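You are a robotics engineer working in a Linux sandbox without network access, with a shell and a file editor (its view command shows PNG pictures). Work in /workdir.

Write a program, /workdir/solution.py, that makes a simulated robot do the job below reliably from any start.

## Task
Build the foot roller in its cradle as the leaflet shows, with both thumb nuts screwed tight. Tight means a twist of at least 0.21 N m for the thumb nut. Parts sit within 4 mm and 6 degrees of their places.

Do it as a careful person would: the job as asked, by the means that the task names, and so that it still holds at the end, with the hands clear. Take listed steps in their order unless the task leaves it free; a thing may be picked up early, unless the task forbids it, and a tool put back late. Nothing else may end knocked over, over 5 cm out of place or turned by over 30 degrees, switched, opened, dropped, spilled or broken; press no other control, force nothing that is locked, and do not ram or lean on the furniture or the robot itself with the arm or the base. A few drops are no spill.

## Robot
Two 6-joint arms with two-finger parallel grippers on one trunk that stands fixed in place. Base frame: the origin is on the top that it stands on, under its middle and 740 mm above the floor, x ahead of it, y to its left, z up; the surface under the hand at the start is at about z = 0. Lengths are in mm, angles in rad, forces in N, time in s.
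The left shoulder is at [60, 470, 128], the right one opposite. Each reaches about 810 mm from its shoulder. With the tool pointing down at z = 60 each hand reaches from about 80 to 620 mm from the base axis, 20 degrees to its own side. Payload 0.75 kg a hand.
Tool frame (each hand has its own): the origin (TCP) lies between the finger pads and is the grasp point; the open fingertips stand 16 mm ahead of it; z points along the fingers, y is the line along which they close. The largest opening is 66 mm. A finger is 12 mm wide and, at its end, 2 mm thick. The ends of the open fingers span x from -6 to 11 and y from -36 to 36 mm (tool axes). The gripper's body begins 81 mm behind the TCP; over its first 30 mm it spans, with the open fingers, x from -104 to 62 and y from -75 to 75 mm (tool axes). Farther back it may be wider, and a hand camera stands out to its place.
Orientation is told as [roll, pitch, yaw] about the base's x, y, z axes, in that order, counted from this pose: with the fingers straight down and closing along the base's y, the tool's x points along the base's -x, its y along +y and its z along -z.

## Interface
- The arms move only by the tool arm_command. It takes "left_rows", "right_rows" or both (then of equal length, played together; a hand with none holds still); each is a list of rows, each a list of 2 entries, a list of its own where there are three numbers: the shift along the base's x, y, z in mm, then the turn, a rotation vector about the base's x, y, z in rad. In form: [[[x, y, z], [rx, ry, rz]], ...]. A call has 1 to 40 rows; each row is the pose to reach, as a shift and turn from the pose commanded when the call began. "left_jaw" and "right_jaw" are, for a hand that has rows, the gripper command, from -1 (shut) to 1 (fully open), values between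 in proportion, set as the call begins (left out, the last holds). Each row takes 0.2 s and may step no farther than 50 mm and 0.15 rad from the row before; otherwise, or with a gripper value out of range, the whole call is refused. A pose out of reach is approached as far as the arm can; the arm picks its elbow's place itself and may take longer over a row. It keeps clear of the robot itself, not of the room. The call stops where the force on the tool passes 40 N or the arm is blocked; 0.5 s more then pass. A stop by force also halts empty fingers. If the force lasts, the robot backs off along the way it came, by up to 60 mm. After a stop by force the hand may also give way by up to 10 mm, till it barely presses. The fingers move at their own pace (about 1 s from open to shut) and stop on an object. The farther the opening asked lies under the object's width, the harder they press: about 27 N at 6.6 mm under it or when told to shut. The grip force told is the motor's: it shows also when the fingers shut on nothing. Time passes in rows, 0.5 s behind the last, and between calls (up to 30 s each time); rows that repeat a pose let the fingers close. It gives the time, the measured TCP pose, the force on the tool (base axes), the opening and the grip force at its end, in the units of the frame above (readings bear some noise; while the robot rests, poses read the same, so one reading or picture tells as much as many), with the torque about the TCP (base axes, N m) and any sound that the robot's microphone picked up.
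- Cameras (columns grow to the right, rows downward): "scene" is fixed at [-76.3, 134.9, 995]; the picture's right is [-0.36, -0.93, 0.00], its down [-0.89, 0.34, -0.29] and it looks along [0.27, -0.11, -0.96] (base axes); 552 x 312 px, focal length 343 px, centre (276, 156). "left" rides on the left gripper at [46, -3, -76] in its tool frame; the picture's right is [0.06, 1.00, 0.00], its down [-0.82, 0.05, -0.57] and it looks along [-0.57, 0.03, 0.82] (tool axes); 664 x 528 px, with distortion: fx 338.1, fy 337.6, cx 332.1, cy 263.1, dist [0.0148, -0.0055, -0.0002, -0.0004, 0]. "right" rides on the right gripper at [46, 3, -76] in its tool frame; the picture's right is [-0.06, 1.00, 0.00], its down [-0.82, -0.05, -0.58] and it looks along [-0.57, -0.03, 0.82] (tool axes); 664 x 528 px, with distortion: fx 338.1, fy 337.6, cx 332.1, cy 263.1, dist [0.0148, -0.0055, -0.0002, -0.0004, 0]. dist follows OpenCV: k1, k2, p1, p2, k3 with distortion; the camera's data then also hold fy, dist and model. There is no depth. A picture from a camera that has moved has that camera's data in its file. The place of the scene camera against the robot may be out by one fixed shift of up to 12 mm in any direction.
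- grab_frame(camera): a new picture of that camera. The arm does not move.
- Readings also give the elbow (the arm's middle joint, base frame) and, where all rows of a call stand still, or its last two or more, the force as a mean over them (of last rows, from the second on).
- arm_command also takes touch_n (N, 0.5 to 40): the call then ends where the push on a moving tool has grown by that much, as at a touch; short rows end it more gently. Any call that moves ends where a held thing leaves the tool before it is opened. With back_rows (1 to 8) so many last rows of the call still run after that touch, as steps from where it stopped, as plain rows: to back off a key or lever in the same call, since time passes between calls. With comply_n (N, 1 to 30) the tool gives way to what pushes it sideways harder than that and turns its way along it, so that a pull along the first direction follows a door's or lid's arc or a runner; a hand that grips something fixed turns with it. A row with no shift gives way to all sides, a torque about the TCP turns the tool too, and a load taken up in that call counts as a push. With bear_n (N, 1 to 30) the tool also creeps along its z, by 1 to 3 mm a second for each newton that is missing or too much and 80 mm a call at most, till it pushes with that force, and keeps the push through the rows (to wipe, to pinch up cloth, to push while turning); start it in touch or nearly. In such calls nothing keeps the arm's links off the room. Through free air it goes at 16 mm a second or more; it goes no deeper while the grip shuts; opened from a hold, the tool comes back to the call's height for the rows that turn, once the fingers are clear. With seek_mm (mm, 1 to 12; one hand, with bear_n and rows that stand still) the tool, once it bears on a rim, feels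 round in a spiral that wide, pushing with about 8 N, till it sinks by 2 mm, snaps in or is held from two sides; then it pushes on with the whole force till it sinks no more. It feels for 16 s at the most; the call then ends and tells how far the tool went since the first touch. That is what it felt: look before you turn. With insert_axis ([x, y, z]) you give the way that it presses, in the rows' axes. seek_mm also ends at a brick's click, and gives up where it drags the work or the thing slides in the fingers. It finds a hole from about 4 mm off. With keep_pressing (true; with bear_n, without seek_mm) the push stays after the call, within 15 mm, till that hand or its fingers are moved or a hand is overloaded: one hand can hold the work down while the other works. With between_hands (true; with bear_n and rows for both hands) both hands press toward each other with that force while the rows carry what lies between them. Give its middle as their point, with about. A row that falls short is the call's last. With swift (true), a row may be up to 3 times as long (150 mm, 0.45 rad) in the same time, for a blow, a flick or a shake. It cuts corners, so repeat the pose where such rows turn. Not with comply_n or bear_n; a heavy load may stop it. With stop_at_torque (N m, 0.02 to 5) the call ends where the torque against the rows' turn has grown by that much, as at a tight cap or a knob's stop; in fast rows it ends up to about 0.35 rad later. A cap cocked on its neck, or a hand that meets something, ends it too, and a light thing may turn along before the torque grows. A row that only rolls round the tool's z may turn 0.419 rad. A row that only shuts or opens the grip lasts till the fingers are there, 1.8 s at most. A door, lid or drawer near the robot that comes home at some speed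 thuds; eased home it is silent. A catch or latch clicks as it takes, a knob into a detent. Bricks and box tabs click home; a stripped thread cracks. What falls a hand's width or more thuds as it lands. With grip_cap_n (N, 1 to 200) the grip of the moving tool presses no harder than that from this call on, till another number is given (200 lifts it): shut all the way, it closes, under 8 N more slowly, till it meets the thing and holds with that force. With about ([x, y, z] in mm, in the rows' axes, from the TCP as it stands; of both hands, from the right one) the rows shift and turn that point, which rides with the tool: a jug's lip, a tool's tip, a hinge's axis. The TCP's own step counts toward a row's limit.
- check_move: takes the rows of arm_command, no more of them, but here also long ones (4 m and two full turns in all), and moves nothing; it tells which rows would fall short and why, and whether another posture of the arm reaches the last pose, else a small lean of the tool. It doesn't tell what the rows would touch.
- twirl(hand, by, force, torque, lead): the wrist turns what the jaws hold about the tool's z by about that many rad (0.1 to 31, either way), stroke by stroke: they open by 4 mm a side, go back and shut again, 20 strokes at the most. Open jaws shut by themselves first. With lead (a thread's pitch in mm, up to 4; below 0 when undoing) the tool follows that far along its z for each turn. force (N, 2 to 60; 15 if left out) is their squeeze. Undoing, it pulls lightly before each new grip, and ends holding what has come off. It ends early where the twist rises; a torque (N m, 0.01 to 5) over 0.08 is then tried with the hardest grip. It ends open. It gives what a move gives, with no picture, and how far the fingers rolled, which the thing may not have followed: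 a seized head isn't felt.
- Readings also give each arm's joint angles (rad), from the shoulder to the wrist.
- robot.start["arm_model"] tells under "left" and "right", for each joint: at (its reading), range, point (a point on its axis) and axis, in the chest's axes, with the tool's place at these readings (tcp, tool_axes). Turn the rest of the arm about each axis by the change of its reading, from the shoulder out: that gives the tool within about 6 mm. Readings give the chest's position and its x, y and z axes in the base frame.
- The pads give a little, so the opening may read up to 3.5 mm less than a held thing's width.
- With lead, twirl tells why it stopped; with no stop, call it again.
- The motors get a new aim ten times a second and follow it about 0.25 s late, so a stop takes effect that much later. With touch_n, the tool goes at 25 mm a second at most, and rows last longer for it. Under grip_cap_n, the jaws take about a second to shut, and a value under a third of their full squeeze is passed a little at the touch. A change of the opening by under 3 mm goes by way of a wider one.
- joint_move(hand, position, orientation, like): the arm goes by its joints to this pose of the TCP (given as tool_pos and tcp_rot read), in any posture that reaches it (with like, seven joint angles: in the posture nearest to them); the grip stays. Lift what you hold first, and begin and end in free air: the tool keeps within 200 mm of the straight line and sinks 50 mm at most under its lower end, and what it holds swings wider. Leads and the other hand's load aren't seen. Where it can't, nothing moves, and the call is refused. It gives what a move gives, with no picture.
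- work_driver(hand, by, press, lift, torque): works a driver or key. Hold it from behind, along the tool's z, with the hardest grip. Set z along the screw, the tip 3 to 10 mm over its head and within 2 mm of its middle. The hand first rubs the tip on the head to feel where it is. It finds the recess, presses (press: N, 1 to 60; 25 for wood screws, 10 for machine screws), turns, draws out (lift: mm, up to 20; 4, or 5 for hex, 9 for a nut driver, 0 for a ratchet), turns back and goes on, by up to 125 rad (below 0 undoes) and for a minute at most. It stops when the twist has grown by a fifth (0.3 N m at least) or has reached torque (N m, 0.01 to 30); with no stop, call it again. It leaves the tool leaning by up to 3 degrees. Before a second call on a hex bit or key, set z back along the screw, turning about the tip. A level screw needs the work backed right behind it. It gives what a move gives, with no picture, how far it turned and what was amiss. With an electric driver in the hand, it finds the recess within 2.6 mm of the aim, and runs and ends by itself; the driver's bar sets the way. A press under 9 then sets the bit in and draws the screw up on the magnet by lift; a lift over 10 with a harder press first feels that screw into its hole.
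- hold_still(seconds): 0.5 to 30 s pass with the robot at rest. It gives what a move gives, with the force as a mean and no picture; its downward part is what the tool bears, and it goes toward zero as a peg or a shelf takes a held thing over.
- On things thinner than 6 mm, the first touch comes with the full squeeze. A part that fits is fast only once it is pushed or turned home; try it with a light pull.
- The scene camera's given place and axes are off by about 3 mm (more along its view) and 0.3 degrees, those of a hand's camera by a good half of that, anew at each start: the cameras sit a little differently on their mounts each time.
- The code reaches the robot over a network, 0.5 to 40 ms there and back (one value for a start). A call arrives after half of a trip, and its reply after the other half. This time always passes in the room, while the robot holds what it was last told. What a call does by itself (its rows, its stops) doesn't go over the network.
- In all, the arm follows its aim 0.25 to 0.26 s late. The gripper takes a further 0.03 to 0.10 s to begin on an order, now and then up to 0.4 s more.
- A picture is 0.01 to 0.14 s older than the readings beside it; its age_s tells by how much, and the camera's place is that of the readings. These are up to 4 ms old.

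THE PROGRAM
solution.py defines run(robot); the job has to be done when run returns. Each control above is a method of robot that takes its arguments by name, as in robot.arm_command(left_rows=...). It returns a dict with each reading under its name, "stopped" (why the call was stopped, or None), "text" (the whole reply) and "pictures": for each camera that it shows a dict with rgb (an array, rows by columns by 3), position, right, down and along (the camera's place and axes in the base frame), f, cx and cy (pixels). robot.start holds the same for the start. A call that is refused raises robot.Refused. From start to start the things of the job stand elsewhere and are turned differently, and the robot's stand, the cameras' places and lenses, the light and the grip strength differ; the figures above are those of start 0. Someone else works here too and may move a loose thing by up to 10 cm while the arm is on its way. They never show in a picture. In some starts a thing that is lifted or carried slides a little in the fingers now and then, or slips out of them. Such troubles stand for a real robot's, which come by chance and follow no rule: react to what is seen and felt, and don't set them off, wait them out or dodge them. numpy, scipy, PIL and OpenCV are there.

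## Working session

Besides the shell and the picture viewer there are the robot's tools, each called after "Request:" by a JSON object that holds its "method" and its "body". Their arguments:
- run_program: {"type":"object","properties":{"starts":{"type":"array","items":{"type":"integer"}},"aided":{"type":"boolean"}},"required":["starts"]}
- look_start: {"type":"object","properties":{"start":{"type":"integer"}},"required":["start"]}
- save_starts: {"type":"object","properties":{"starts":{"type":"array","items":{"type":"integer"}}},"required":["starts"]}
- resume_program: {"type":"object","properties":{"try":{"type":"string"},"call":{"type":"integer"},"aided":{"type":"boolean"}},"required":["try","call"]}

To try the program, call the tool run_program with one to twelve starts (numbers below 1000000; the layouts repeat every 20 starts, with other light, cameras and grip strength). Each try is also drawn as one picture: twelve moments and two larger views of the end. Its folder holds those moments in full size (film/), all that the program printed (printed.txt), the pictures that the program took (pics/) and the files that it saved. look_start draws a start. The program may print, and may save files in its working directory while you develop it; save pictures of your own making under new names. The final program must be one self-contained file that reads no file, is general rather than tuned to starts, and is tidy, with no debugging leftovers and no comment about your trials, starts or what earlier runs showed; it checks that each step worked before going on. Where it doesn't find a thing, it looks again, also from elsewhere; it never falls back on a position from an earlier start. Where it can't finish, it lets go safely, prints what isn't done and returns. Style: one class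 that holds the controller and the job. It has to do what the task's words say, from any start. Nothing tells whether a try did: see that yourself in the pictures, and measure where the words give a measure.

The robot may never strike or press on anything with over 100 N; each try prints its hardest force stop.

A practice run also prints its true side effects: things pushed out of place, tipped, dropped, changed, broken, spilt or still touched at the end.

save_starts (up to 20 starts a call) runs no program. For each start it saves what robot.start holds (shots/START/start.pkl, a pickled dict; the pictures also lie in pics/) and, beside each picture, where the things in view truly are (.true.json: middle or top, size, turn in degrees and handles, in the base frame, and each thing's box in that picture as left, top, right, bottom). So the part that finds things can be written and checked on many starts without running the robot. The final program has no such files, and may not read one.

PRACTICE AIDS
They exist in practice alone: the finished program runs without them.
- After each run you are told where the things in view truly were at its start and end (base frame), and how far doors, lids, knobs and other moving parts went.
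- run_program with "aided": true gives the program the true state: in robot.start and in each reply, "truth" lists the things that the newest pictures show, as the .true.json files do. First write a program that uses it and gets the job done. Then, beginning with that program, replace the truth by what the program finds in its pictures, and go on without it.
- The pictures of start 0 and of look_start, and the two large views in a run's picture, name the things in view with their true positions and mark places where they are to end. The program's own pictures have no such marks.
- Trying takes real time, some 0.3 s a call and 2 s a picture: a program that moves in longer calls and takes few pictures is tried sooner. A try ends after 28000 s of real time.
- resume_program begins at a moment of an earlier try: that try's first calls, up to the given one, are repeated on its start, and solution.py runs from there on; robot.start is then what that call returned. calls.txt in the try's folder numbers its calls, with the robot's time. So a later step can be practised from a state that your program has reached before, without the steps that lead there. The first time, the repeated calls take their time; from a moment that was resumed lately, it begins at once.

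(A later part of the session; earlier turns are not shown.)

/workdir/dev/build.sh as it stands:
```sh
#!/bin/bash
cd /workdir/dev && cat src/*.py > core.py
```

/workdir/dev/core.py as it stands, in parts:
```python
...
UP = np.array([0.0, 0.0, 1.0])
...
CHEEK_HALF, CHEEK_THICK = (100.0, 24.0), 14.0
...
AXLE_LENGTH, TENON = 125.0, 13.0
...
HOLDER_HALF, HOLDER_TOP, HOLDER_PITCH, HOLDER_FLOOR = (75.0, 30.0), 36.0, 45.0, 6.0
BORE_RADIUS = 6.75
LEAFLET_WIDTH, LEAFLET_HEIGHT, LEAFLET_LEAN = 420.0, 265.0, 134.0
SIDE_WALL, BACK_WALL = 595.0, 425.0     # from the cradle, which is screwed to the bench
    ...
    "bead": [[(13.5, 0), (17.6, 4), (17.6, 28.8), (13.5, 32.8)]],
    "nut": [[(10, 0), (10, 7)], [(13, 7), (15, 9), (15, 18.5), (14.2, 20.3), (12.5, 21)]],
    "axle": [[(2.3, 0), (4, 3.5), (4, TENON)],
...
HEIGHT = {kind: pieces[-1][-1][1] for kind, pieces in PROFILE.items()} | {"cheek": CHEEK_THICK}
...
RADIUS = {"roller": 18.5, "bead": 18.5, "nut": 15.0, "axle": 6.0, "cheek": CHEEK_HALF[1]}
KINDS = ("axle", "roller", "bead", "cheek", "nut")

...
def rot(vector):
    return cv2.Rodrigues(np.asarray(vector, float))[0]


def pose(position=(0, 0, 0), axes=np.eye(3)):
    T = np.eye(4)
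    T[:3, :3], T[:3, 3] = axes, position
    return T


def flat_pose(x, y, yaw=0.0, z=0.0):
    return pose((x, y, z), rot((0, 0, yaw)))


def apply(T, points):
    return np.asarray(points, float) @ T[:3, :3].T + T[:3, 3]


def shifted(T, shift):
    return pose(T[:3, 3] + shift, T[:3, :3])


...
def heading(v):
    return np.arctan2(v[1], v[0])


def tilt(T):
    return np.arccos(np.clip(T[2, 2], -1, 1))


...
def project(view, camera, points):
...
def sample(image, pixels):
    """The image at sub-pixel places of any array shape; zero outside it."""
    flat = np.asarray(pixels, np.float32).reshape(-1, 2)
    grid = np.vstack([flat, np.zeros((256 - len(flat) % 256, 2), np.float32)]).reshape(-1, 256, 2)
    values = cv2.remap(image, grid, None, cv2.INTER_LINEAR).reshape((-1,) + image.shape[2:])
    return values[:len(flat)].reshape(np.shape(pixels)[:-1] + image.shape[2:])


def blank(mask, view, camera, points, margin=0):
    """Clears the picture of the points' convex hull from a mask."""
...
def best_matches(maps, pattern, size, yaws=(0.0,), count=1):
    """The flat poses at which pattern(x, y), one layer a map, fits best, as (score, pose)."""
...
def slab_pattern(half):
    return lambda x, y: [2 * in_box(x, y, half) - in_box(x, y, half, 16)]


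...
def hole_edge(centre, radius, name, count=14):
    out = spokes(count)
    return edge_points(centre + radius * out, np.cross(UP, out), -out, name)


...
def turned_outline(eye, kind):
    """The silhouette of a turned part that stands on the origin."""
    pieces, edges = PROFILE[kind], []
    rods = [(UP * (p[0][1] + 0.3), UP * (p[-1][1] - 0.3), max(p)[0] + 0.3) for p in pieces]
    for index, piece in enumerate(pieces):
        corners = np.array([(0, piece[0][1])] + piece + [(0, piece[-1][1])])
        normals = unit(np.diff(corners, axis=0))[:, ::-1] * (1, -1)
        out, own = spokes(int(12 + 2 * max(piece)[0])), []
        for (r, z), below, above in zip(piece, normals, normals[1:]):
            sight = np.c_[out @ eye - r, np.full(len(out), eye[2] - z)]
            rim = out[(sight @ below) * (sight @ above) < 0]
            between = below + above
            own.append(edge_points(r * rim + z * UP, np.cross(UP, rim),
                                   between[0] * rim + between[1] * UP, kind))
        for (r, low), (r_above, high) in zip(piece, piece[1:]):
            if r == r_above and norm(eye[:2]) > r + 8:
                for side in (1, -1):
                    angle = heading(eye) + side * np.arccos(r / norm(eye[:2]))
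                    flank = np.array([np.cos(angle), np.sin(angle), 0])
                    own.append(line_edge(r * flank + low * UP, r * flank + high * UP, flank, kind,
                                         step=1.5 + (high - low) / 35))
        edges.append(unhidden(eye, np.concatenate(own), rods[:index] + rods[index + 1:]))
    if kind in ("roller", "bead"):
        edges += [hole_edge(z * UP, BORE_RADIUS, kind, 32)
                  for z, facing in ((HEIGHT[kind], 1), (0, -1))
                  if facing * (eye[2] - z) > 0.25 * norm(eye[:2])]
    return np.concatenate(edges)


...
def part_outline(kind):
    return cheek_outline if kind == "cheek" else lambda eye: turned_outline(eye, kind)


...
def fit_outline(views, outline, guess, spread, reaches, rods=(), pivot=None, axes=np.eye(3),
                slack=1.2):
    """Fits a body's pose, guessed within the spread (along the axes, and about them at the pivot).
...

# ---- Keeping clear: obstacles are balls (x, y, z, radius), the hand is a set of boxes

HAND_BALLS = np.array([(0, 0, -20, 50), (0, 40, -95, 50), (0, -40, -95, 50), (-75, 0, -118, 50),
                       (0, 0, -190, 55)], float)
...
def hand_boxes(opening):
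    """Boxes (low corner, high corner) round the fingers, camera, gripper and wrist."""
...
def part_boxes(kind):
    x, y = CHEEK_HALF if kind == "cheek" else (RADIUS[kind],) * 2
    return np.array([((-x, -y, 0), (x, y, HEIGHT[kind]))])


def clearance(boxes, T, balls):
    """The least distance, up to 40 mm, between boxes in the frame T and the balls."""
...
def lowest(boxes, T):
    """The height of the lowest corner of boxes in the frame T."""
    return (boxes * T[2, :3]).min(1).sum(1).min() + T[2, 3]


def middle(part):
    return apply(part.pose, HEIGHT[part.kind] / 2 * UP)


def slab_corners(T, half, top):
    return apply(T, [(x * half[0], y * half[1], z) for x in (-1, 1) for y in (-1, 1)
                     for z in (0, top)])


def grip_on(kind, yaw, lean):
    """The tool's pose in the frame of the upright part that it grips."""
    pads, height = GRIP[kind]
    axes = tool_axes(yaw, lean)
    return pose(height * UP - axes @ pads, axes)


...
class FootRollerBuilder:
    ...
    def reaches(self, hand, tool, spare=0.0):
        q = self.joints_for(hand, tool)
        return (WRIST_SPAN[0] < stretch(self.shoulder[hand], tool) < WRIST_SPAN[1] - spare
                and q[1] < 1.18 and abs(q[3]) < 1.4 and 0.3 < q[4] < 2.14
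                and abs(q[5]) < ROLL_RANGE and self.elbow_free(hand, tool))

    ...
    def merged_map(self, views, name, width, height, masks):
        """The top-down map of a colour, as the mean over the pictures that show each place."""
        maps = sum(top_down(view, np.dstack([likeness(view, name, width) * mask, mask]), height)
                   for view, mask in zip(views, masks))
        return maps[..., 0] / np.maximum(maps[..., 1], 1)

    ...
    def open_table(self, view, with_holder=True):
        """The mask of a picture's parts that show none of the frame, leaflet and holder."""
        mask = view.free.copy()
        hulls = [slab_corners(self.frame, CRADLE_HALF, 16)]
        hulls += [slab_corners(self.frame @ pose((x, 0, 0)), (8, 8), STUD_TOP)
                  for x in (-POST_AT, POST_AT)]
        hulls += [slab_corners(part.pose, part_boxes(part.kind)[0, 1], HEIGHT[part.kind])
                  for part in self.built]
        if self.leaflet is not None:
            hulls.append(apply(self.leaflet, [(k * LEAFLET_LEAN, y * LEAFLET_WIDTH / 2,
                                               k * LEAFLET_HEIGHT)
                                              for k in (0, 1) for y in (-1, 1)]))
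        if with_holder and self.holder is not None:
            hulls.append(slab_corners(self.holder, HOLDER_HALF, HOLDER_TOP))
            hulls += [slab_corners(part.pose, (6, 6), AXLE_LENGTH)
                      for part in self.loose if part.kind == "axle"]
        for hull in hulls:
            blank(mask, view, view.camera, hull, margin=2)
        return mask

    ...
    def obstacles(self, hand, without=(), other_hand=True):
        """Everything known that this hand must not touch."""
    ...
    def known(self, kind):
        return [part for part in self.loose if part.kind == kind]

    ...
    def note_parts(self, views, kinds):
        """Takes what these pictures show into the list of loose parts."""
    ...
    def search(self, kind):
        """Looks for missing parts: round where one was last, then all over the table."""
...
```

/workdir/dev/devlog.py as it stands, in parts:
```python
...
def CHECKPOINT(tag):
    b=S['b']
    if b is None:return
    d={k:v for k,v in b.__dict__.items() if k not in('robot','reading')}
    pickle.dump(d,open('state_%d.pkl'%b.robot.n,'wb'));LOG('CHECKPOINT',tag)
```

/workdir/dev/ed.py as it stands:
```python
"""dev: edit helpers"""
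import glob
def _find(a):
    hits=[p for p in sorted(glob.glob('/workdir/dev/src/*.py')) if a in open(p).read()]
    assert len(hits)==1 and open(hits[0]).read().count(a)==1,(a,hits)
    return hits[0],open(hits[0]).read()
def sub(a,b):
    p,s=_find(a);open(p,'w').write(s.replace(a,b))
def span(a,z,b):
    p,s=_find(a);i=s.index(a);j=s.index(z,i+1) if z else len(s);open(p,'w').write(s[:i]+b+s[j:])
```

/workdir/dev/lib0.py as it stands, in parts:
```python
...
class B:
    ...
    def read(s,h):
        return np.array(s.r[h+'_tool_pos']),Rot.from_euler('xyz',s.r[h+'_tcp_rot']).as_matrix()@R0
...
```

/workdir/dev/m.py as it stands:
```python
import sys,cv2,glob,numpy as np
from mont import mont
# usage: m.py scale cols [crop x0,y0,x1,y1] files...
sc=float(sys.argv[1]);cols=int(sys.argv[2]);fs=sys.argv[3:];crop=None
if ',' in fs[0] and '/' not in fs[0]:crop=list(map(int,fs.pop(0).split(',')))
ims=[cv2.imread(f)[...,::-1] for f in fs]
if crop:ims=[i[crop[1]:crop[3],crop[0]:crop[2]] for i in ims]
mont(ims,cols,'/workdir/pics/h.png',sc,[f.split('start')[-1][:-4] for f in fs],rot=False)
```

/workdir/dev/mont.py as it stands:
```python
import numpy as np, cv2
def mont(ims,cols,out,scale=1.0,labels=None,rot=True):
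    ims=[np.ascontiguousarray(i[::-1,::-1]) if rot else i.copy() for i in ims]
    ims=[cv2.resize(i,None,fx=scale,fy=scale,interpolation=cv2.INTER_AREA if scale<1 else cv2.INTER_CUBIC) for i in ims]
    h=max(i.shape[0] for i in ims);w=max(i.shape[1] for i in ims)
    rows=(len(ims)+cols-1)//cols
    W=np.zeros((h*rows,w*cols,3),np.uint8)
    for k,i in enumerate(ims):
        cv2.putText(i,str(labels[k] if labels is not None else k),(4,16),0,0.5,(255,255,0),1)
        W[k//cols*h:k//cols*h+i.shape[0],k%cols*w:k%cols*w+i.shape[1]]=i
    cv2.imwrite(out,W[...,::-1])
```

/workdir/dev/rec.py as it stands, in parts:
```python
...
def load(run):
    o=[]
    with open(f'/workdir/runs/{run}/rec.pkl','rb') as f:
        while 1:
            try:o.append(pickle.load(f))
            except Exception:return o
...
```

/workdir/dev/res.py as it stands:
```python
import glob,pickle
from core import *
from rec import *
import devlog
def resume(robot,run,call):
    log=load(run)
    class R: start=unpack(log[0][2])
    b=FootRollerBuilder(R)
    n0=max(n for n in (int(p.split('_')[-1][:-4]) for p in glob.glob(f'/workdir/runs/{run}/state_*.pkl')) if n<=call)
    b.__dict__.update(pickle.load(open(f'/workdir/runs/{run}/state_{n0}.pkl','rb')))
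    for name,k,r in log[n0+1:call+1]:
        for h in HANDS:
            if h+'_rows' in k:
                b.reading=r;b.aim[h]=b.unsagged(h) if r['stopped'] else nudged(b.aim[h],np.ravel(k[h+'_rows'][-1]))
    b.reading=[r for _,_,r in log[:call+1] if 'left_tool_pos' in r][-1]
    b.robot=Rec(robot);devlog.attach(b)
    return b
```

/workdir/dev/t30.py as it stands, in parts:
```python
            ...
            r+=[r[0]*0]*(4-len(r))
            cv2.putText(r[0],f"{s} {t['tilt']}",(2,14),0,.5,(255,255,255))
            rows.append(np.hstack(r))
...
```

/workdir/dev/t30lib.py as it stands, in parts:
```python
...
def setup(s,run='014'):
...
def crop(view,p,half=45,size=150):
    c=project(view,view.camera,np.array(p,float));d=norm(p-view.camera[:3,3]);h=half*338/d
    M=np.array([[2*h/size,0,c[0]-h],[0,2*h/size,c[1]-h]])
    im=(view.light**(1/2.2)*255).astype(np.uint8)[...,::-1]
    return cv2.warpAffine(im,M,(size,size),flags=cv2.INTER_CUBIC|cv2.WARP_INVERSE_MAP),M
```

View /workdir/pics/h.png

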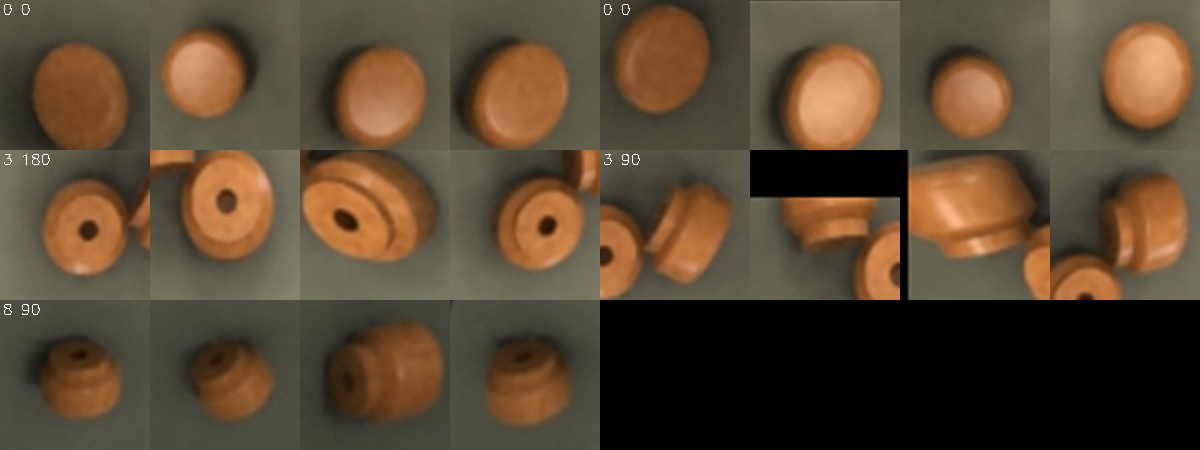

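```bash
cd /workdir/dev; cp -r src src_013; python - <<'EOF'
from ed import *
sub('''"nut": [[(10, 0), (10, 7)],''','''"nut": [[(10.5, 0), (10.5, 7)],''')
sub('''    if kind in ("roller", "bead"):
        edges += [hole_edge(z * UP, BORE_RADIUS, kind, 32)
                  for z, facing in ((HEIGHT[kind], 1), (0, -1))
                  if facing * (eye[2] - z) > 0.25 * norm(eye[:2])]
''','''    edges += [hole_edge(z * UP, radius, kind, int(4.8 * radius)) for z, radius in BORES.get(kind, ())
              if (eye[2] - z) * (1 if z else -1) > 0.25 * norm(eye[:2])]
''')
sub('''BORE_RADIUS = 6.75
''','')
sub('''KINDS = (''','''BORES = {"roller": [(0, 6.75), (HEIGHT["roller"], 6.75)],       # their mouths as (height, radius)
         "bead": [(0, 6.75), (HEIGHT["bead"], 6.75)], "nut": [(0, 3.0)]}
KINDS = (''')
sub('''def slab_corners(''','''def rests(kind):
    """Poses in which a fallen part may rest, near where its outline lies along the x axis."""
    level = np.pi / 2
    if kind in ("axle", "cheek"):
        pitches = level + np.arange(-0.4, 0.41, 0.2) if kind == "axle" else (0, -0.15, 0.15)
        ways = [(shift, 0, pitch) for pitch in pitches for shift in (0, -16, 16)]
    else:
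        ends = (0, np.pi) if kind == "nut" else (0,)
        ways = [(0, 0, pitch) for pitch in ends]
        ways += [(0, end + yaw, level) for end in ends for yaw in np.arange(4) * np.pi / 4]
    poses = [flat_pose(shift, 0, yaw) @ pose(axes=rot((0, pitch, 0))) @ pose(-HEIGHT[kind] / 2 * UP)
             for shift, yaw, pitch in ways]
    return [shifted(T, -lowest(part_boxes(kind), T) * UP) for T in poses]


def slab_corners(''')
sub('''    # ---- Keeping clear

''','''    def strays(self, views, kind):
        """Flat poses of the patches that could be a part of a kind and are no known thing."""
        masks = [self.open_table(view) for view in views]
        for view, mask in zip(views, masks):
            for part in self.loose:
                blank(mask, view, view.camera, part_corners(part))
        half = CHEEK_HALF if kind == "cheek" else (HEIGHT[kind] / 2, RADIUS[kind])
        height = CHEEK_THICK if kind == "cheek" else max(RADIUS[kind], 12)
        found = best_matches([self.merged_map(views, kind, 0.24, height, masks)], slab_pattern(half),
                             norm(half) + 20, np.arange(0, np.pi, 5 / half[0]), count=4)
        return [(score,guess) for score, guess in found if score > 0.3]

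    def fit_stray(self, views, kind, guess):
        """The part in the pose that fits the pictures best near a guess, if any does."""
        fits = []
        for rest in rests(kind):
            start = guess @ rest
            pivot = apply(start, HEIGHT[kind] / 2 * UP)
            loose = 1.0 if 0.05 < tilt(rest) % (np.pi / 2) < 1.5 else 0.02
            fits.append(fit_outline(views, part_outline(kind), start,
                                    (8, 8, 8 * loose, 1e-3, 0.1 * loose, 0.3), (14, 10, 6, 4, 3),
                                    pivot=pivot, axes=guess[:3, :3], slack=1.8))
        fit = max(fits, key=lambda fit: fit.share)
        return SimpleNamespace(kind=kind, pose=fit.pose, score=fit.share,fits=fits)

    # ---- Keeping clear

''')
sub('''        hulls += [slab_corners(part.pose, part_boxes(part.kind)[0, 1], HEIGHT[part.kind])
                  for part in self.built]
''','''        hulls += [part_corners(part) for part in self.built]
''')
sub('''            hulls += [slab_corners(part.pose, (6, 6), AXLE_LENGTH)
                      for part in self.loose if part.kind == "axle"]
''','''            hulls += [part_corners(part) for part in self.known("axle")]
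''')
sub('''def grip_on(''','''def part_corners(part):
    return slab_corners(part.pose, part_boxes(part.kind)[0, 1], HEIGHT[part.kind])


def grip_on(''')
EOF
./build.sh; cat > t31.py <<'EOF'
from t30lib import *
import time,sys
np.set_printoptions(suppress=True,precision=2,linewidth=220,legacy='1.25')
rows=[]
for s in map(int,sys.argv[1:]):
    b,views,truth=setup(s)
    old=b.loose
    b.loose=[];b.note_parts(views,KINDS)
    print('== ',s)
    for p in b.loose:
        t=min(truth,key=lambda t:norm(t['centre']-middle(p)));d=norm(t['centre']-middle(p))
        if d>15 or t['kind']!=p.kind or (t['tilt']>10 and not(t['tilt']==180 and p.kind!='nut')):print('  FALSE standing',p.kind,round(p.score,2),middle(p).round(),t['kind'],t['tilt'],round(d))
    good=[p for p in b.loose if any(norm(t['centre']-middle(p))<15 and t['tilt']<10 for t in truth)]
    b.loose=good
    for kind in KINDS:
        T=[t for t in truth if t['kind']==kind and t['tilt']>=10]
        if not T:continue
        t0=time.time();st=b.strays(views,kind)
        print(kind,'%.1fs'%(time.time()-t0),[(round(sc,2),(lambda t:(t['kind'][0],t['tilt'],round(norm(t['centre'][:2]-g[:2,3]))))(min(truth,key=lambda t:norm(t['centre'][:2]-g[:2,3])))) for sc,g in st])
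        for t in T:
            c=[g for sc,g in st if norm(t['centre'][:2]-g[:2,3])<45]
            if not c:print('   MISSED',t['tilt'],t['centre']);continue
            g=c[0];hand='left' if g[1,3]>0 else 'right'
            vs=sorted([v for v in views if v.hand==hand and sample(v.free,project(v,v.camera,g[None,:3,3]))[0]>.99],key=lambda v:norm(g[:3,3]-v.camera[:3,3]))[:3]
            t0=time.time();p=b.fit_stray(vs,kind,g)
            by={}
            for f in p.fits:by[round(np.degrees(tilt(f.pose))/15)*15]=max(by.get(round(np.degrees(tilt(f.pose))/15)*15,0),round(f.share,2))
            print('   %.1fs'%(time.time()-t0),t['tilt'],'->',round(np.degrees(tilt(p.pose))),round(p.score,2),middle(p)-t['centre'],by)
            r=[]
            for v in vs:
                im,M=crop(v,middle(p),HEIGHT[kind]*.4+20+80*(kind=='cheek'),130)
                e=part_outline(kind)(apply(inv(p.pose),v.camera[:3,3]))
                for q in project(v,v.camera,apply(p.pose,e[:,0])):
                    q=((q-M[:,2])/M[0,0]).round().astype(int)
                    if 0<=q.min() and q.max()<130:im[q[1],q[0]]=(0,255,0)
                r.append(im)
            r+=[r[0]*0]*(3-len(r));cv2.putText(r[0],f"{s} {t['tilt']}",(2,14),0,.5,(255,255,255));rows.append(np.hstack(r))
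while len(rows)%4:rows.append(rows[0]*0)
cv2.imwrite('/workdir/pics/h.png',np.vstack([np.hstack(rows[i:i+4]) for i in range(0,len(rows),4)]))
EOF
time python t31.py 0 2 3 5 6 7 8 10
```

```text
==  0
axle 0.9s [(0.82, ('a', 90, 8)), (0.73, ('a', 90, 35)), (0.7, ('n', 0, 268)), (0.7, ('n', 0, 241))]
   0.7s 90 -> 90 0.83 [ 1.61  3.07 -0.11] {90: 0.83, 105: 0.54}
roller 0.7s [(0.69, ('r', 90, 3)), (0.62, ('b', 0, 10)), (0.6, ('r', 0, 4)), (0.6, ('b', 0, 8))]
   0.1s 90 -> 90 0.69 [ 4.27 -0.94 -0.47] {0: 0.34, 90: 0.69}
==  2
  FALSE standing bead 0.13 [ 241. -143.   16.] bead 90 6
axle 0.7s [(0.71, ('n', 0, 319)), (0.7, ('n', 0, 439)), (0.69, ('n', 0, 350)), (0.69, ('n', 0, 73))]
   MISSED 90 [377.0, 282.0, 6.0]
   MISSED 90 [374.0, 179.0, 6.0]
roller 0.5s [(0.8, ('r', 90, 4)), (0.68, ('r', 90, 5)), (0.62, ('r', 0, 4)), (0.62, ('r', 0, 7))]
   0.1s 90 -> 90 0.83 [-2.17  4.69 -0.54] {0: 0.33, 90: 0.83}
   0.2s 90 -> 90 0.94 [-2.87  3.76 -0.58] {0: 0.37, 90: 0.94}
bead 0.5s [(0.78, ('b', 90, 4)), (0.67, ('n', 0, 6)), (0.66, ('b', 0, 4)), (0.64, ('b', 90, 5))]
   0.1s 90 -> 90 0.82 [-4.51  2.77 -0.54] {0: 0.52, 90: 0.82}
   0.2s 90 -> 90 0.78 [-3.59  3.41 -0.47] {0: 0.57, 90: 0.78}
==  3
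  FALSE standing cheek 0.79 [ 277. -186.    7.] cheek 11 20
  FALSE standing nut 0.24 [  84. -290.   11.] nut 180 7
  FALSE standing nut 0.09 [  64. -313.   10.] nut 90 8
axle 0.7s [(0.76, ('a', 90, 5)), (0.7, ('n', 90, 192)), (0.7, ('a', 90, 21)), (0.69, ('b', 90, 251))]
   0.7s 90 -> 90 0.8 [-2.22 -2.53 -0.05] {90: 0.8, 105: 0.58}
   MISSED 65 [237.0, 77.0, 29.0]
roller 0.5s [(0.68, ('n', 90, 14)), (0.61, ('r', 0, 3)), (0.6, ('r', 0, 2)), (0.58, ('r', 180, 2))]
   MISSED 105 [245.0, -91.0, 24.0]
   0.1s 180 -> 0 0.97 [-1.15  0.77 -0.47] {0: 0.97, 90: 0.45}
bead 0.5s [(0.77, ('b', 90, 7)), (0.64, ('r', 0, 5)), (0.6, ('r', 0, 2)), (0.59, ('b', 0, 422))]
   0.1s 90 -> 90 0.69 [-6.17  0.3  -0.47] {0: 0.43, 90: 0.69}
cheek 0.7s [(0.53, ('c', 11, 1)), (0.43, ('c', 11, 29)), (0.4, ('c', 11, 26)), (0.36, ('b', 0, 49))]
   0.4s 11 -> 11 0.96 [-4.87 -0.86  0.39] {0: 0.41, 15: 0.96}
nut 0.5s [(0.67, ('n', 90, 150)), (0.65, ('b', 90, 63)), (0.65, ('r', 0, 96)), (0.65, ('r', 0, 115))]
   MISSED 180 [90.0, -294.0, 11.0]
   MISSED 90 [70.0, -316.0, 15.0]
==  5
  FALSE standing axle 0.22 [399. 266.  68.] axle 0 47
  FALSE standing bead 0.09 [433. -68.  17.] bead 90 6
axle 0.7s [(0.7, ('a', 0, 333)), (0.7, ('b', 0, 235)), (0.69, ('b', 0, 143)), (0.69, ('b', 0, 116))]
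   MISSED 90 [388.0, 123.0, 6.0]
   MISSED 67 [377.0, 167.0, 28.0]
roller 0.5s [(0.84, ('r', 90, 4)), (0.75, ('r', 90, 2)), (0.62, ('b', 0, 6)), (0.6, ('b', 0, 4))]
   0.2s 90 -> 90 0.85 [-1.95 -0.9  -0.52] {0: 0.42, 90: 0.85}
   0.1s 90 -> 90 0.91 [-3.12  0.16 -0.48] {0: 0.45, 90: 0.91}
bead 0.5s [(0.7, ('b', 90, 5)), (0.67, ('n', 0, 3)), (0.67, ('b', 0, 4)), (0.67, ('r', 0, 6))]
   0.1s 90 -> 90 0.75 [-2.61 -1.07 -0.42] {0: 0.5, 90: 0.75}
==  6
axle 0.7s [(0.7, ('n', 0, 203)), (0.7, ('n', 0, 179)), (0.7, ('n', 0, 157)), (0.69, ('b', 90, 257))]
   MISSED 90 [350.0, 201.0, 6.0]
   MISSED 101 [358.0, 76.0, 41.0]
roller 0.5s [(0.77, ('r', 90, 4)), (0.66, ('r', 90, 2)), (0.63, ('r', 0, 3)), (0.61, ('b', 0, 2))]
   0.1s 90 -> 90 0.88 [ 2.53  0.01 -0.51] {0: 0.31, 90: 0.88}
   0.2s 90 -> 90 0.95 [ 1.9   2.77 -0.57] {0: 0.38, 90: 0.95}
bead 0.5s [(0.74, ('b', 90, 4)), (0.69, ('n', 0, 7)), (0.67, ('n', 0, 3)), (0.65, ('b', 0, 2))]
   0.1s 90 -> 90 0.9 [ 4.69  1.18 -0.5 ] {0: 0.51, 90: 0.9}
   MISSED 90 [392.0, -109.0, 19.0]
==  7
axle 0.8s [(0.7, ('r', 0, 339)), (0.7, ('b', 90, 268)), (0.69, ('b', 0, 276)), (0.69, ('b', 0, 247))]
   MISSED 69 [391.0, 201.0, 25.0]
bead 0.5s [(0.7, ('b', 90, 3)), (0.67, ('b', 180, 4)), (0.67, ('n', 0, 4)), (0.67, ('r', 0, 4))]
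   0.2s 180 -> 0 0.83 [3.33 0.98 0.36] {0: 0.83, 90: 0.59}
   0.1s 90 -> 90 0.88 [ 4.12  1.23 -0.51] {0: 0.46, 90: 0.88}
==  8
  FALSE standing cheek 0.67 [ 385. -167.    7.] cheek 10 19
  FALSE standing nut 0.42 [ 518. -292.   11.] nut 90 6
axle 0.7s [(0.75, ('a', 90, 8)), (0.7, ('a', 90, 42)), (0.69, ('n', 0, 286)), (0.69, ('n', 90, 293))]
   0.7s 90 -> 91 0.88 [1.55 2.09 1.88] {90: 0.88, 75: 0.37, 105: 0.55, 120: 0.45}
roller 0.6s [(0.83, ('r', 90, 4)), (0.74, ('r', 90, 4)), (0.67, ('n', 90, 3)), (0.61, ('r', 0, 4))]
   0.1s 90 -> 90 0.8 [-0.05  1.85 -0.52] {0: 0.46, 90: 0.8}
   0.1s 90 -> 90 0.94 [ 2.32  1.02 -0.49] {0: 0.5, 90: 0.94}
cheek 0.8s [(0.66, ('c', 10, 6)), (0.58, ('c', 10, 26)), (0.56, ('c', 10, 30)), (0.47, ('c', 10, 52))]
   0.4s 10 -> 9 0.99 [ 1.55  1.99 -0.2 ] {0: 0.61, 15: 0.99}
nut 0.5s [(0.72, ('n', 90, 4)), (0.71, ('n', 0, 5)), (0.67, ('a', 90, 45)), (0.65, ('n', 0, 485))]
   0.4s 90 -> 0 0.85 [ 1.76  2.35 -4.45] {0: 0.85, 180: 0.52, 90: 0.73}
==  10
axle 0.7s [(0.81, ('a', 90, 2)), (0.73, ('a', 90, 26)), (0.71, ('a', 90, 27)), (0.69, ('b', 90, 216))]
   0.7s 90 -> 88 0.9 [ 2.29 -0.6   0.42] {90: 0.9, 75: 0.57, 105: 0.68}
   MISSED 90 [294.0, 156.0, 6.0]
roller 0.5s [(0.82, ('r', 90, 3)), (0.76, ('r', 90, 3)), (0.63, ('r', 0, 4)), (0.62, ('r', 0, 3))]
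   0.2s 90 -> 90 0.76 [ 3.42 -0.84 -0.55] {0: 0.33, 90: 0.76}
   0.2s 90 -> 90 0.82 [ 2.92 -0.72 -0.58] {0: 0.39, 90: 0.82}
bead 0.5s [(0.78, ('b', 90, 4)), (0.74, ('b', 90, 5)), (0.68, ('n', 0, 8)), (0.68, ('n', 0, 2))]
   0.2s 90 -> 90 0.83 [ 3.93 -0.95 -0.56] {0: 0.55, 90: 0.83}
   0.2s 90 -> 90 0.8 [ 2.89 -0.32 -0.4 ] {0: 0.51, 90: 0.8}
real	2m16.150s
user	2m16.233s
sys	0m1.445s
```

View /workdir/pics/h.png

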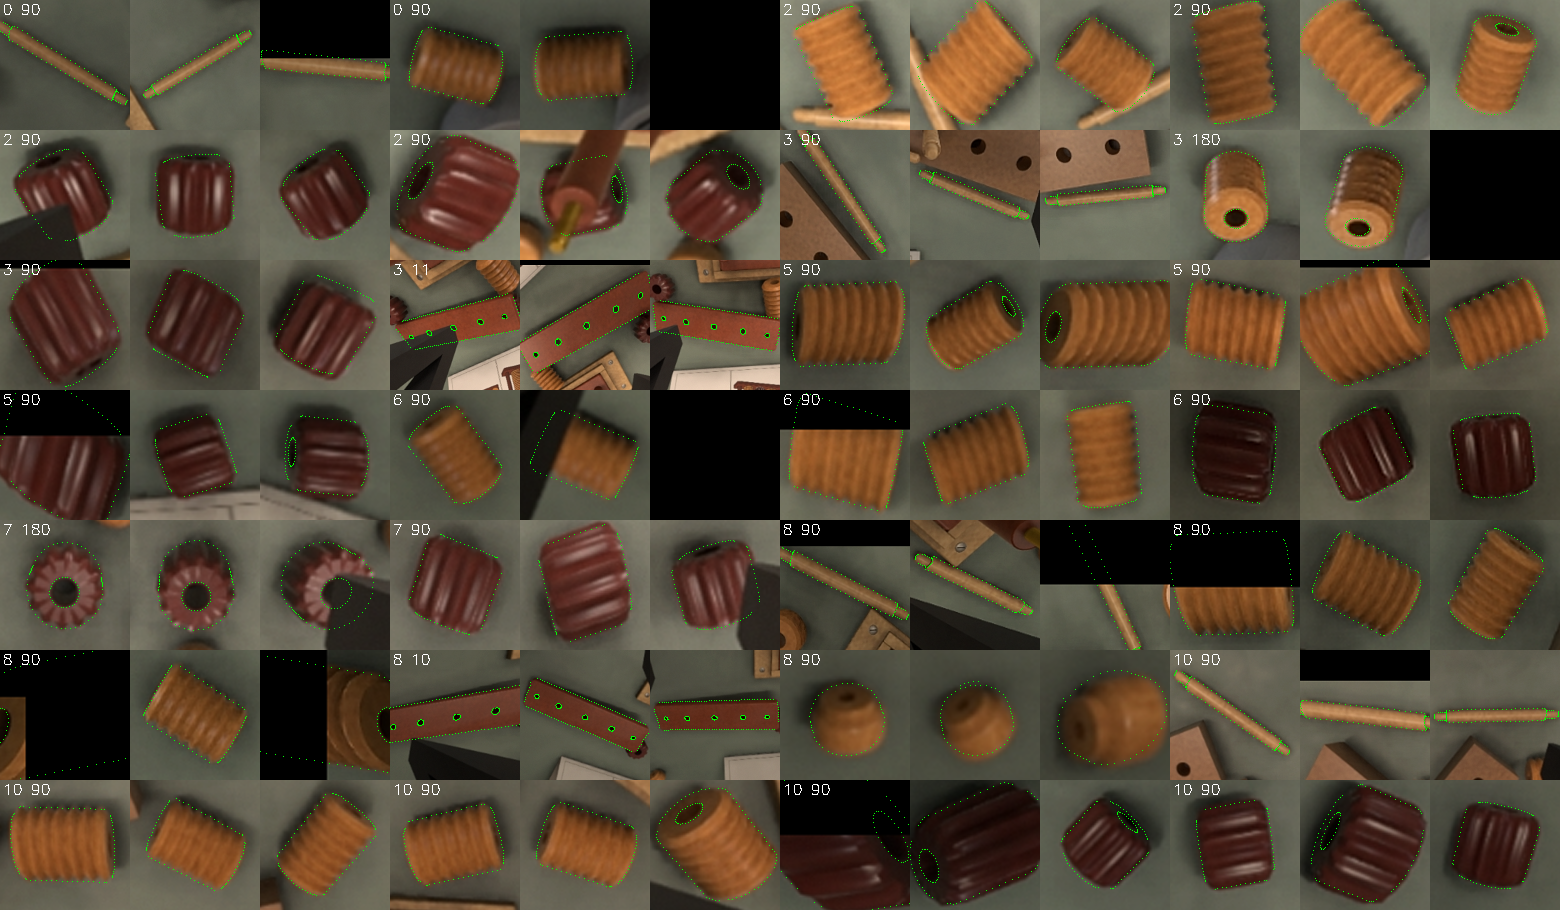

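```bash
cd /workdir/dev; cat > t32.py <<'EOF'
from t30lib import *
np.set_printoptions(suppress=True,precision=2,linewidth=220,legacy='1.25')
for s in (21,22,24,25,26,29,33,34,35,36,37,39):
    run=f'013_start{s}'
    n=int(re.findall(r'\[(\d+) \d+\] CHECKPOINT stock',open(f'/workdir/runs/{run}/log.txt').read())[0])
    st=pickle.load(open(f'/workdir/runs/{run}/state_{n}.pkl','rb'))
    with open(f'/workdir/runs/{run}/rec.pkl','rb') as f:
        T=[]
        for i in range(30):T+=pickle.load(f)[2].get('truth') or []
    t=[t for t in T if t['name']=='roller leaflet'][0];fr=[t for t in T if t['name']=='roller frame'][0]
    off=st['frame'][:2,3]-fr['centre'][:2]
    print(s,apply(st['leaflet'],(96.5,0,0))[:2]-t['centre'][:2]-off,round(np.degrees(heading(st['leaflet'][:,0]))-t['yaw']-90,1),[round(p.score,2) for p in st['loose'] if p.kind=='axle'])
b=resume(D,'013_start21',44);devlog.S['b']=None
part=[p for p in b.loose if p.kind=='bead' and p.pose[0,3]>500][0]
print(part.pose[:3,3],apply(inv(b.leaflet),part.pose[:3,3]),b.shoulder)
balls=b.obstacles('right',[part],False)
for lean in (0,-.2,-.3,-.45,-.6,.4,.6):
    o=[]
    for yaw in np.arange(0,6.2,np.pi/8):
        tool=part.pose@grip_on('bead',yaw,lean)
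        o.append('%3.0f%s'%(min(clearance(hand_boxes(57),shifted(tool,r*UP),balls) for r in (0,25,50,75)),' ' if b.reaches('right',tool) and b.reaches('right',shifted(tool,50*UP)) else 'x'))
    print(lean,*o)
EOF
python t32.py; python m.py 1 2 ../runs/013_start21/film/$(ls ../runs/013_start21/film | tail -2 | head -1) ../runs/013_start21/film/$(ls ../runs/013_start21/film | tail -1)
```

```text
21 [ 4.74 -3.16] 0.0 [0.74, 0.77, 0.84]
22 [5.23 1.92] -0.3 [0.82, 0.82, 0.78]
24 [6.34 2.6 ] 0.0 [0.64, 0.69, 0.74]
25 [  4.66 -14.12] -0.7 [0.77, 0.79, 0.86]
26 [4.96 4.12] 1.4 [0.79, 0.8, 0.81]
29 [ 4.5  -0.31] 0.0 [0.72, 0.73, 0.8]
33 [ 2.92 -0.06] 0.0 [0.7, 0.8, 0.82]
34 [  3.3  -10.21] 1.6 [0.74, 0.77, 0.81]
35 [-0.95 -2.97] 1.0 [0.73, 0.79, 0.84]
36 [ 4.1  -7.61] -0.7 [0.74, 0.65, 0.69]
37 [ 1.95 -1.72] 0.0 [0.77, 0.7, 0.79]
39 [  4.06 -16.72] 1.0 [0.76, 0.78, 0.78]
[ 526.61 -225.75    0.31] [  66.61 -250.75    0.31] {'left': array([ 60., 470., 128.]), 'right': array([  60., -470.,  128.])}
0 -25  -28  -32  -25  -20  -25  -24  -25  -25  -23x -13  -18  -18  -21  -24  -25 
-0.2 -26  -26  -32  -28  -25  -26  -26  -25  -19  -10x  -9   -7   -9   -9  -23  -25 
-0.3 -26x -26x -42x -32  -26  -26  -26  -23  -15  -10x  -9   -3   -0   -3  -17  -25 
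-0.45 -26x -27x -37x -34x -27  -24  -19  -17  -15   -9x  -4    9   13    8  -11  -24x
-0.6 -25x -26x -27x -35x -27x -19  -19  -14  -15   -9x  -1   10   22   10   -3  -21x
0.4 -15  -19  -20  -22  -15   -8  -15  -26x -26x -27x -42x -33x -26  -24  -26  -17 
0.6 -15   -9   -1    2   -7   -1   -5  -21x -25x -26x -30x -35x -26x -19  -19  -14 
```

View /workdir/pics/h.png

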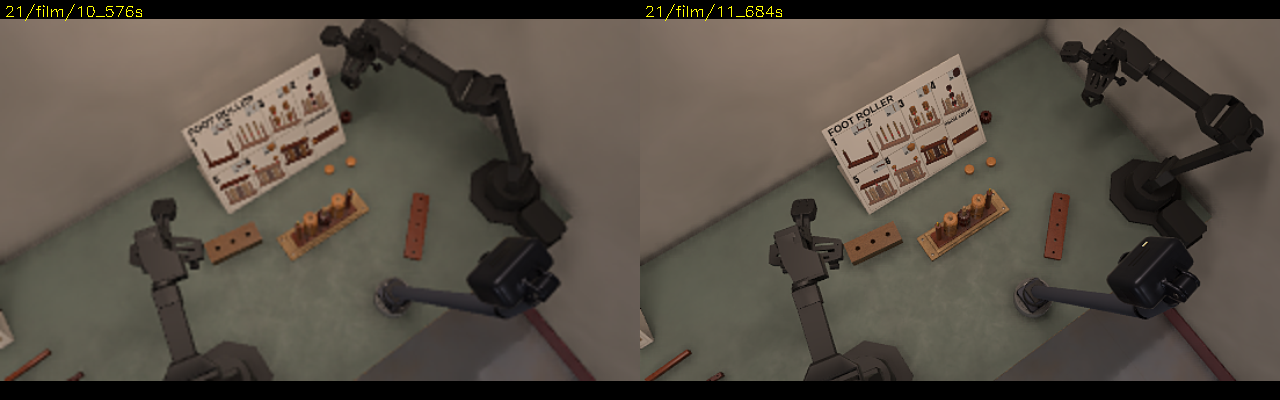

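```bash
cd /workdir/runs; for k in 013 011 010; do grep -h " held \| close \| sight " ${k}_start*/log.txt; done | python3 -c "
import sys,re,collections,numpy as np
d=collections.defaultdict(list);kind=None
for l in sys.stdin:
    w=l.split()
    if w[2]=='close':kind=w[3];d['close',kind].append(float(w[5]))
    elif w[2]=='held':
        m=re.search(r'held (\[.*?\]|\d+) ([\d.]+)',l);d['held',kind].append(float(m[2]))
    elif int(w[3])>0:d['sight',kind].append(float(w[4]))
for k in sorted(d):print(k,len(d[k]),np.sort(d[k])[:14],np.median(d[k]))
"
```

```text
Traceback (most recent call last):
  File "<string>", line 9, in <module>
    elif int(w[3])>0:d['sight',kind].append(float(w[4]))
         ~~~^^^^^^
ValueError: invalid literal for int() with base 10: 'stopped'
```

```bash
cd /workdir/runs; cat > ../dev/shares.py <<'EOF'
import sys,re,collections,numpy as np,glob
d=collections.defaultdict(list);kind=None
for p in sum((glob.glob(f'/workdir/runs/{k}_start*/log.txt') for k in sys.argv[1:]),[]):
  for l in open(p):
    w=l.split()
    if len(w)<4:continue
    if w[2] in('close','close2'):kind=w[3];d[w[2],kind].append(float(w[5]))
    elif w[2]=='held':
        m=re.search(r'held (\[.*?\]|\d+) ([\d.]+)',l);d['held',kind].append(float(m[2]))
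    elif w[2]=='sight' and int(w[3])>0:d['sight',kind].append(float(w[4]))
for k in sorted(d):print(k,len(d[k]),np.sort(d[k])[:14],np.median(d[k]))
EOF
python ../dev/shares.py 013 011
```

```text
('close', 'axle') 52 [0.04 0.15 0.25 0.38 0.42 0.42 0.42 0.44 0.44 0.47 0.47 0.49 0.49 0.49] 0.54
('close', 'bead') 45 [0.55 0.57 0.58 0.6  0.6  0.6  0.61 0.61 0.61 0.61 0.62 0.62 0.62 0.62] 0.66
('close', 'cheek') 20 [0.3  0.98 0.98 0.99 0.99 0.99 0.99 0.99 0.99 0.99 1.   1.   1.   1.  ] 0.995
('close', 'nut') 43 [0.   0.   0.29 0.38 0.42 0.46 0.46 0.65 0.73 0.85 0.96 1.   1.   1.  ] 1.0
('close', 'roller') 65 [0.9  0.95 0.98 0.98 0.99 0.99 0.99 0.99 1.   1.   1.   1.   1.   1.  ] 1.0
('held', 'axle') 48 [0.79 0.8  0.81 0.82 0.83 0.83 0.83 0.83 0.84 0.85 0.87 0.87 0.88 0.89] 0.915
('held', 'bead') 52 [0.62 0.63 0.63 0.63 0.64 0.64 0.64 0.64 0.66 0.66 0.67 0.67 0.67 0.68] 0.72
('held', 'cheek') 40 [0.16 0.26 0.29 0.31 0.31 0.32 0.32 0.32 0.35 0.37 0.38 0.91 0.91 0.92] 0.95
('held', 'nut') 52 [0.69 0.79 0.81 0.82 0.83 0.83 0.83 0.85 0.85 0.85 0.86 0.86 0.86 0.88] 0.96
('held', 'roller') 71 [0.85 0.86 0.86 0.86 0.86 0.87 0.87 0.87 0.88 0.89 0.89 0.9  0.9  0.9 ] 0.94
('sight', 'axle') 48 [0.68 0.69 0.75 0.76 0.76 0.77 0.77 0.78 0.8  0.81 0.81 0.81 0.81 0.81] 0.875
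('sight', 'bead') 44 [0.43 0.46 0.48 0.49 0.5  0.51 0.53 0.54 0.55 0.55 0.59 0.59 0.59 0.59] 0.615
('sight', 'nut') 26 [0.1  0.16 0.7  0.74 0.75 0.75 0.76 0.77 0.79 0.8  0.8  0.81 0.82 0.83] 0.825
('sight', 'roller') 63 [0.56 0.61 0.63 0.65 0.65 0.66 0.67 0.67 0.67 0.68 0.68 0.69 0.69 0.7 ] 0.75
```

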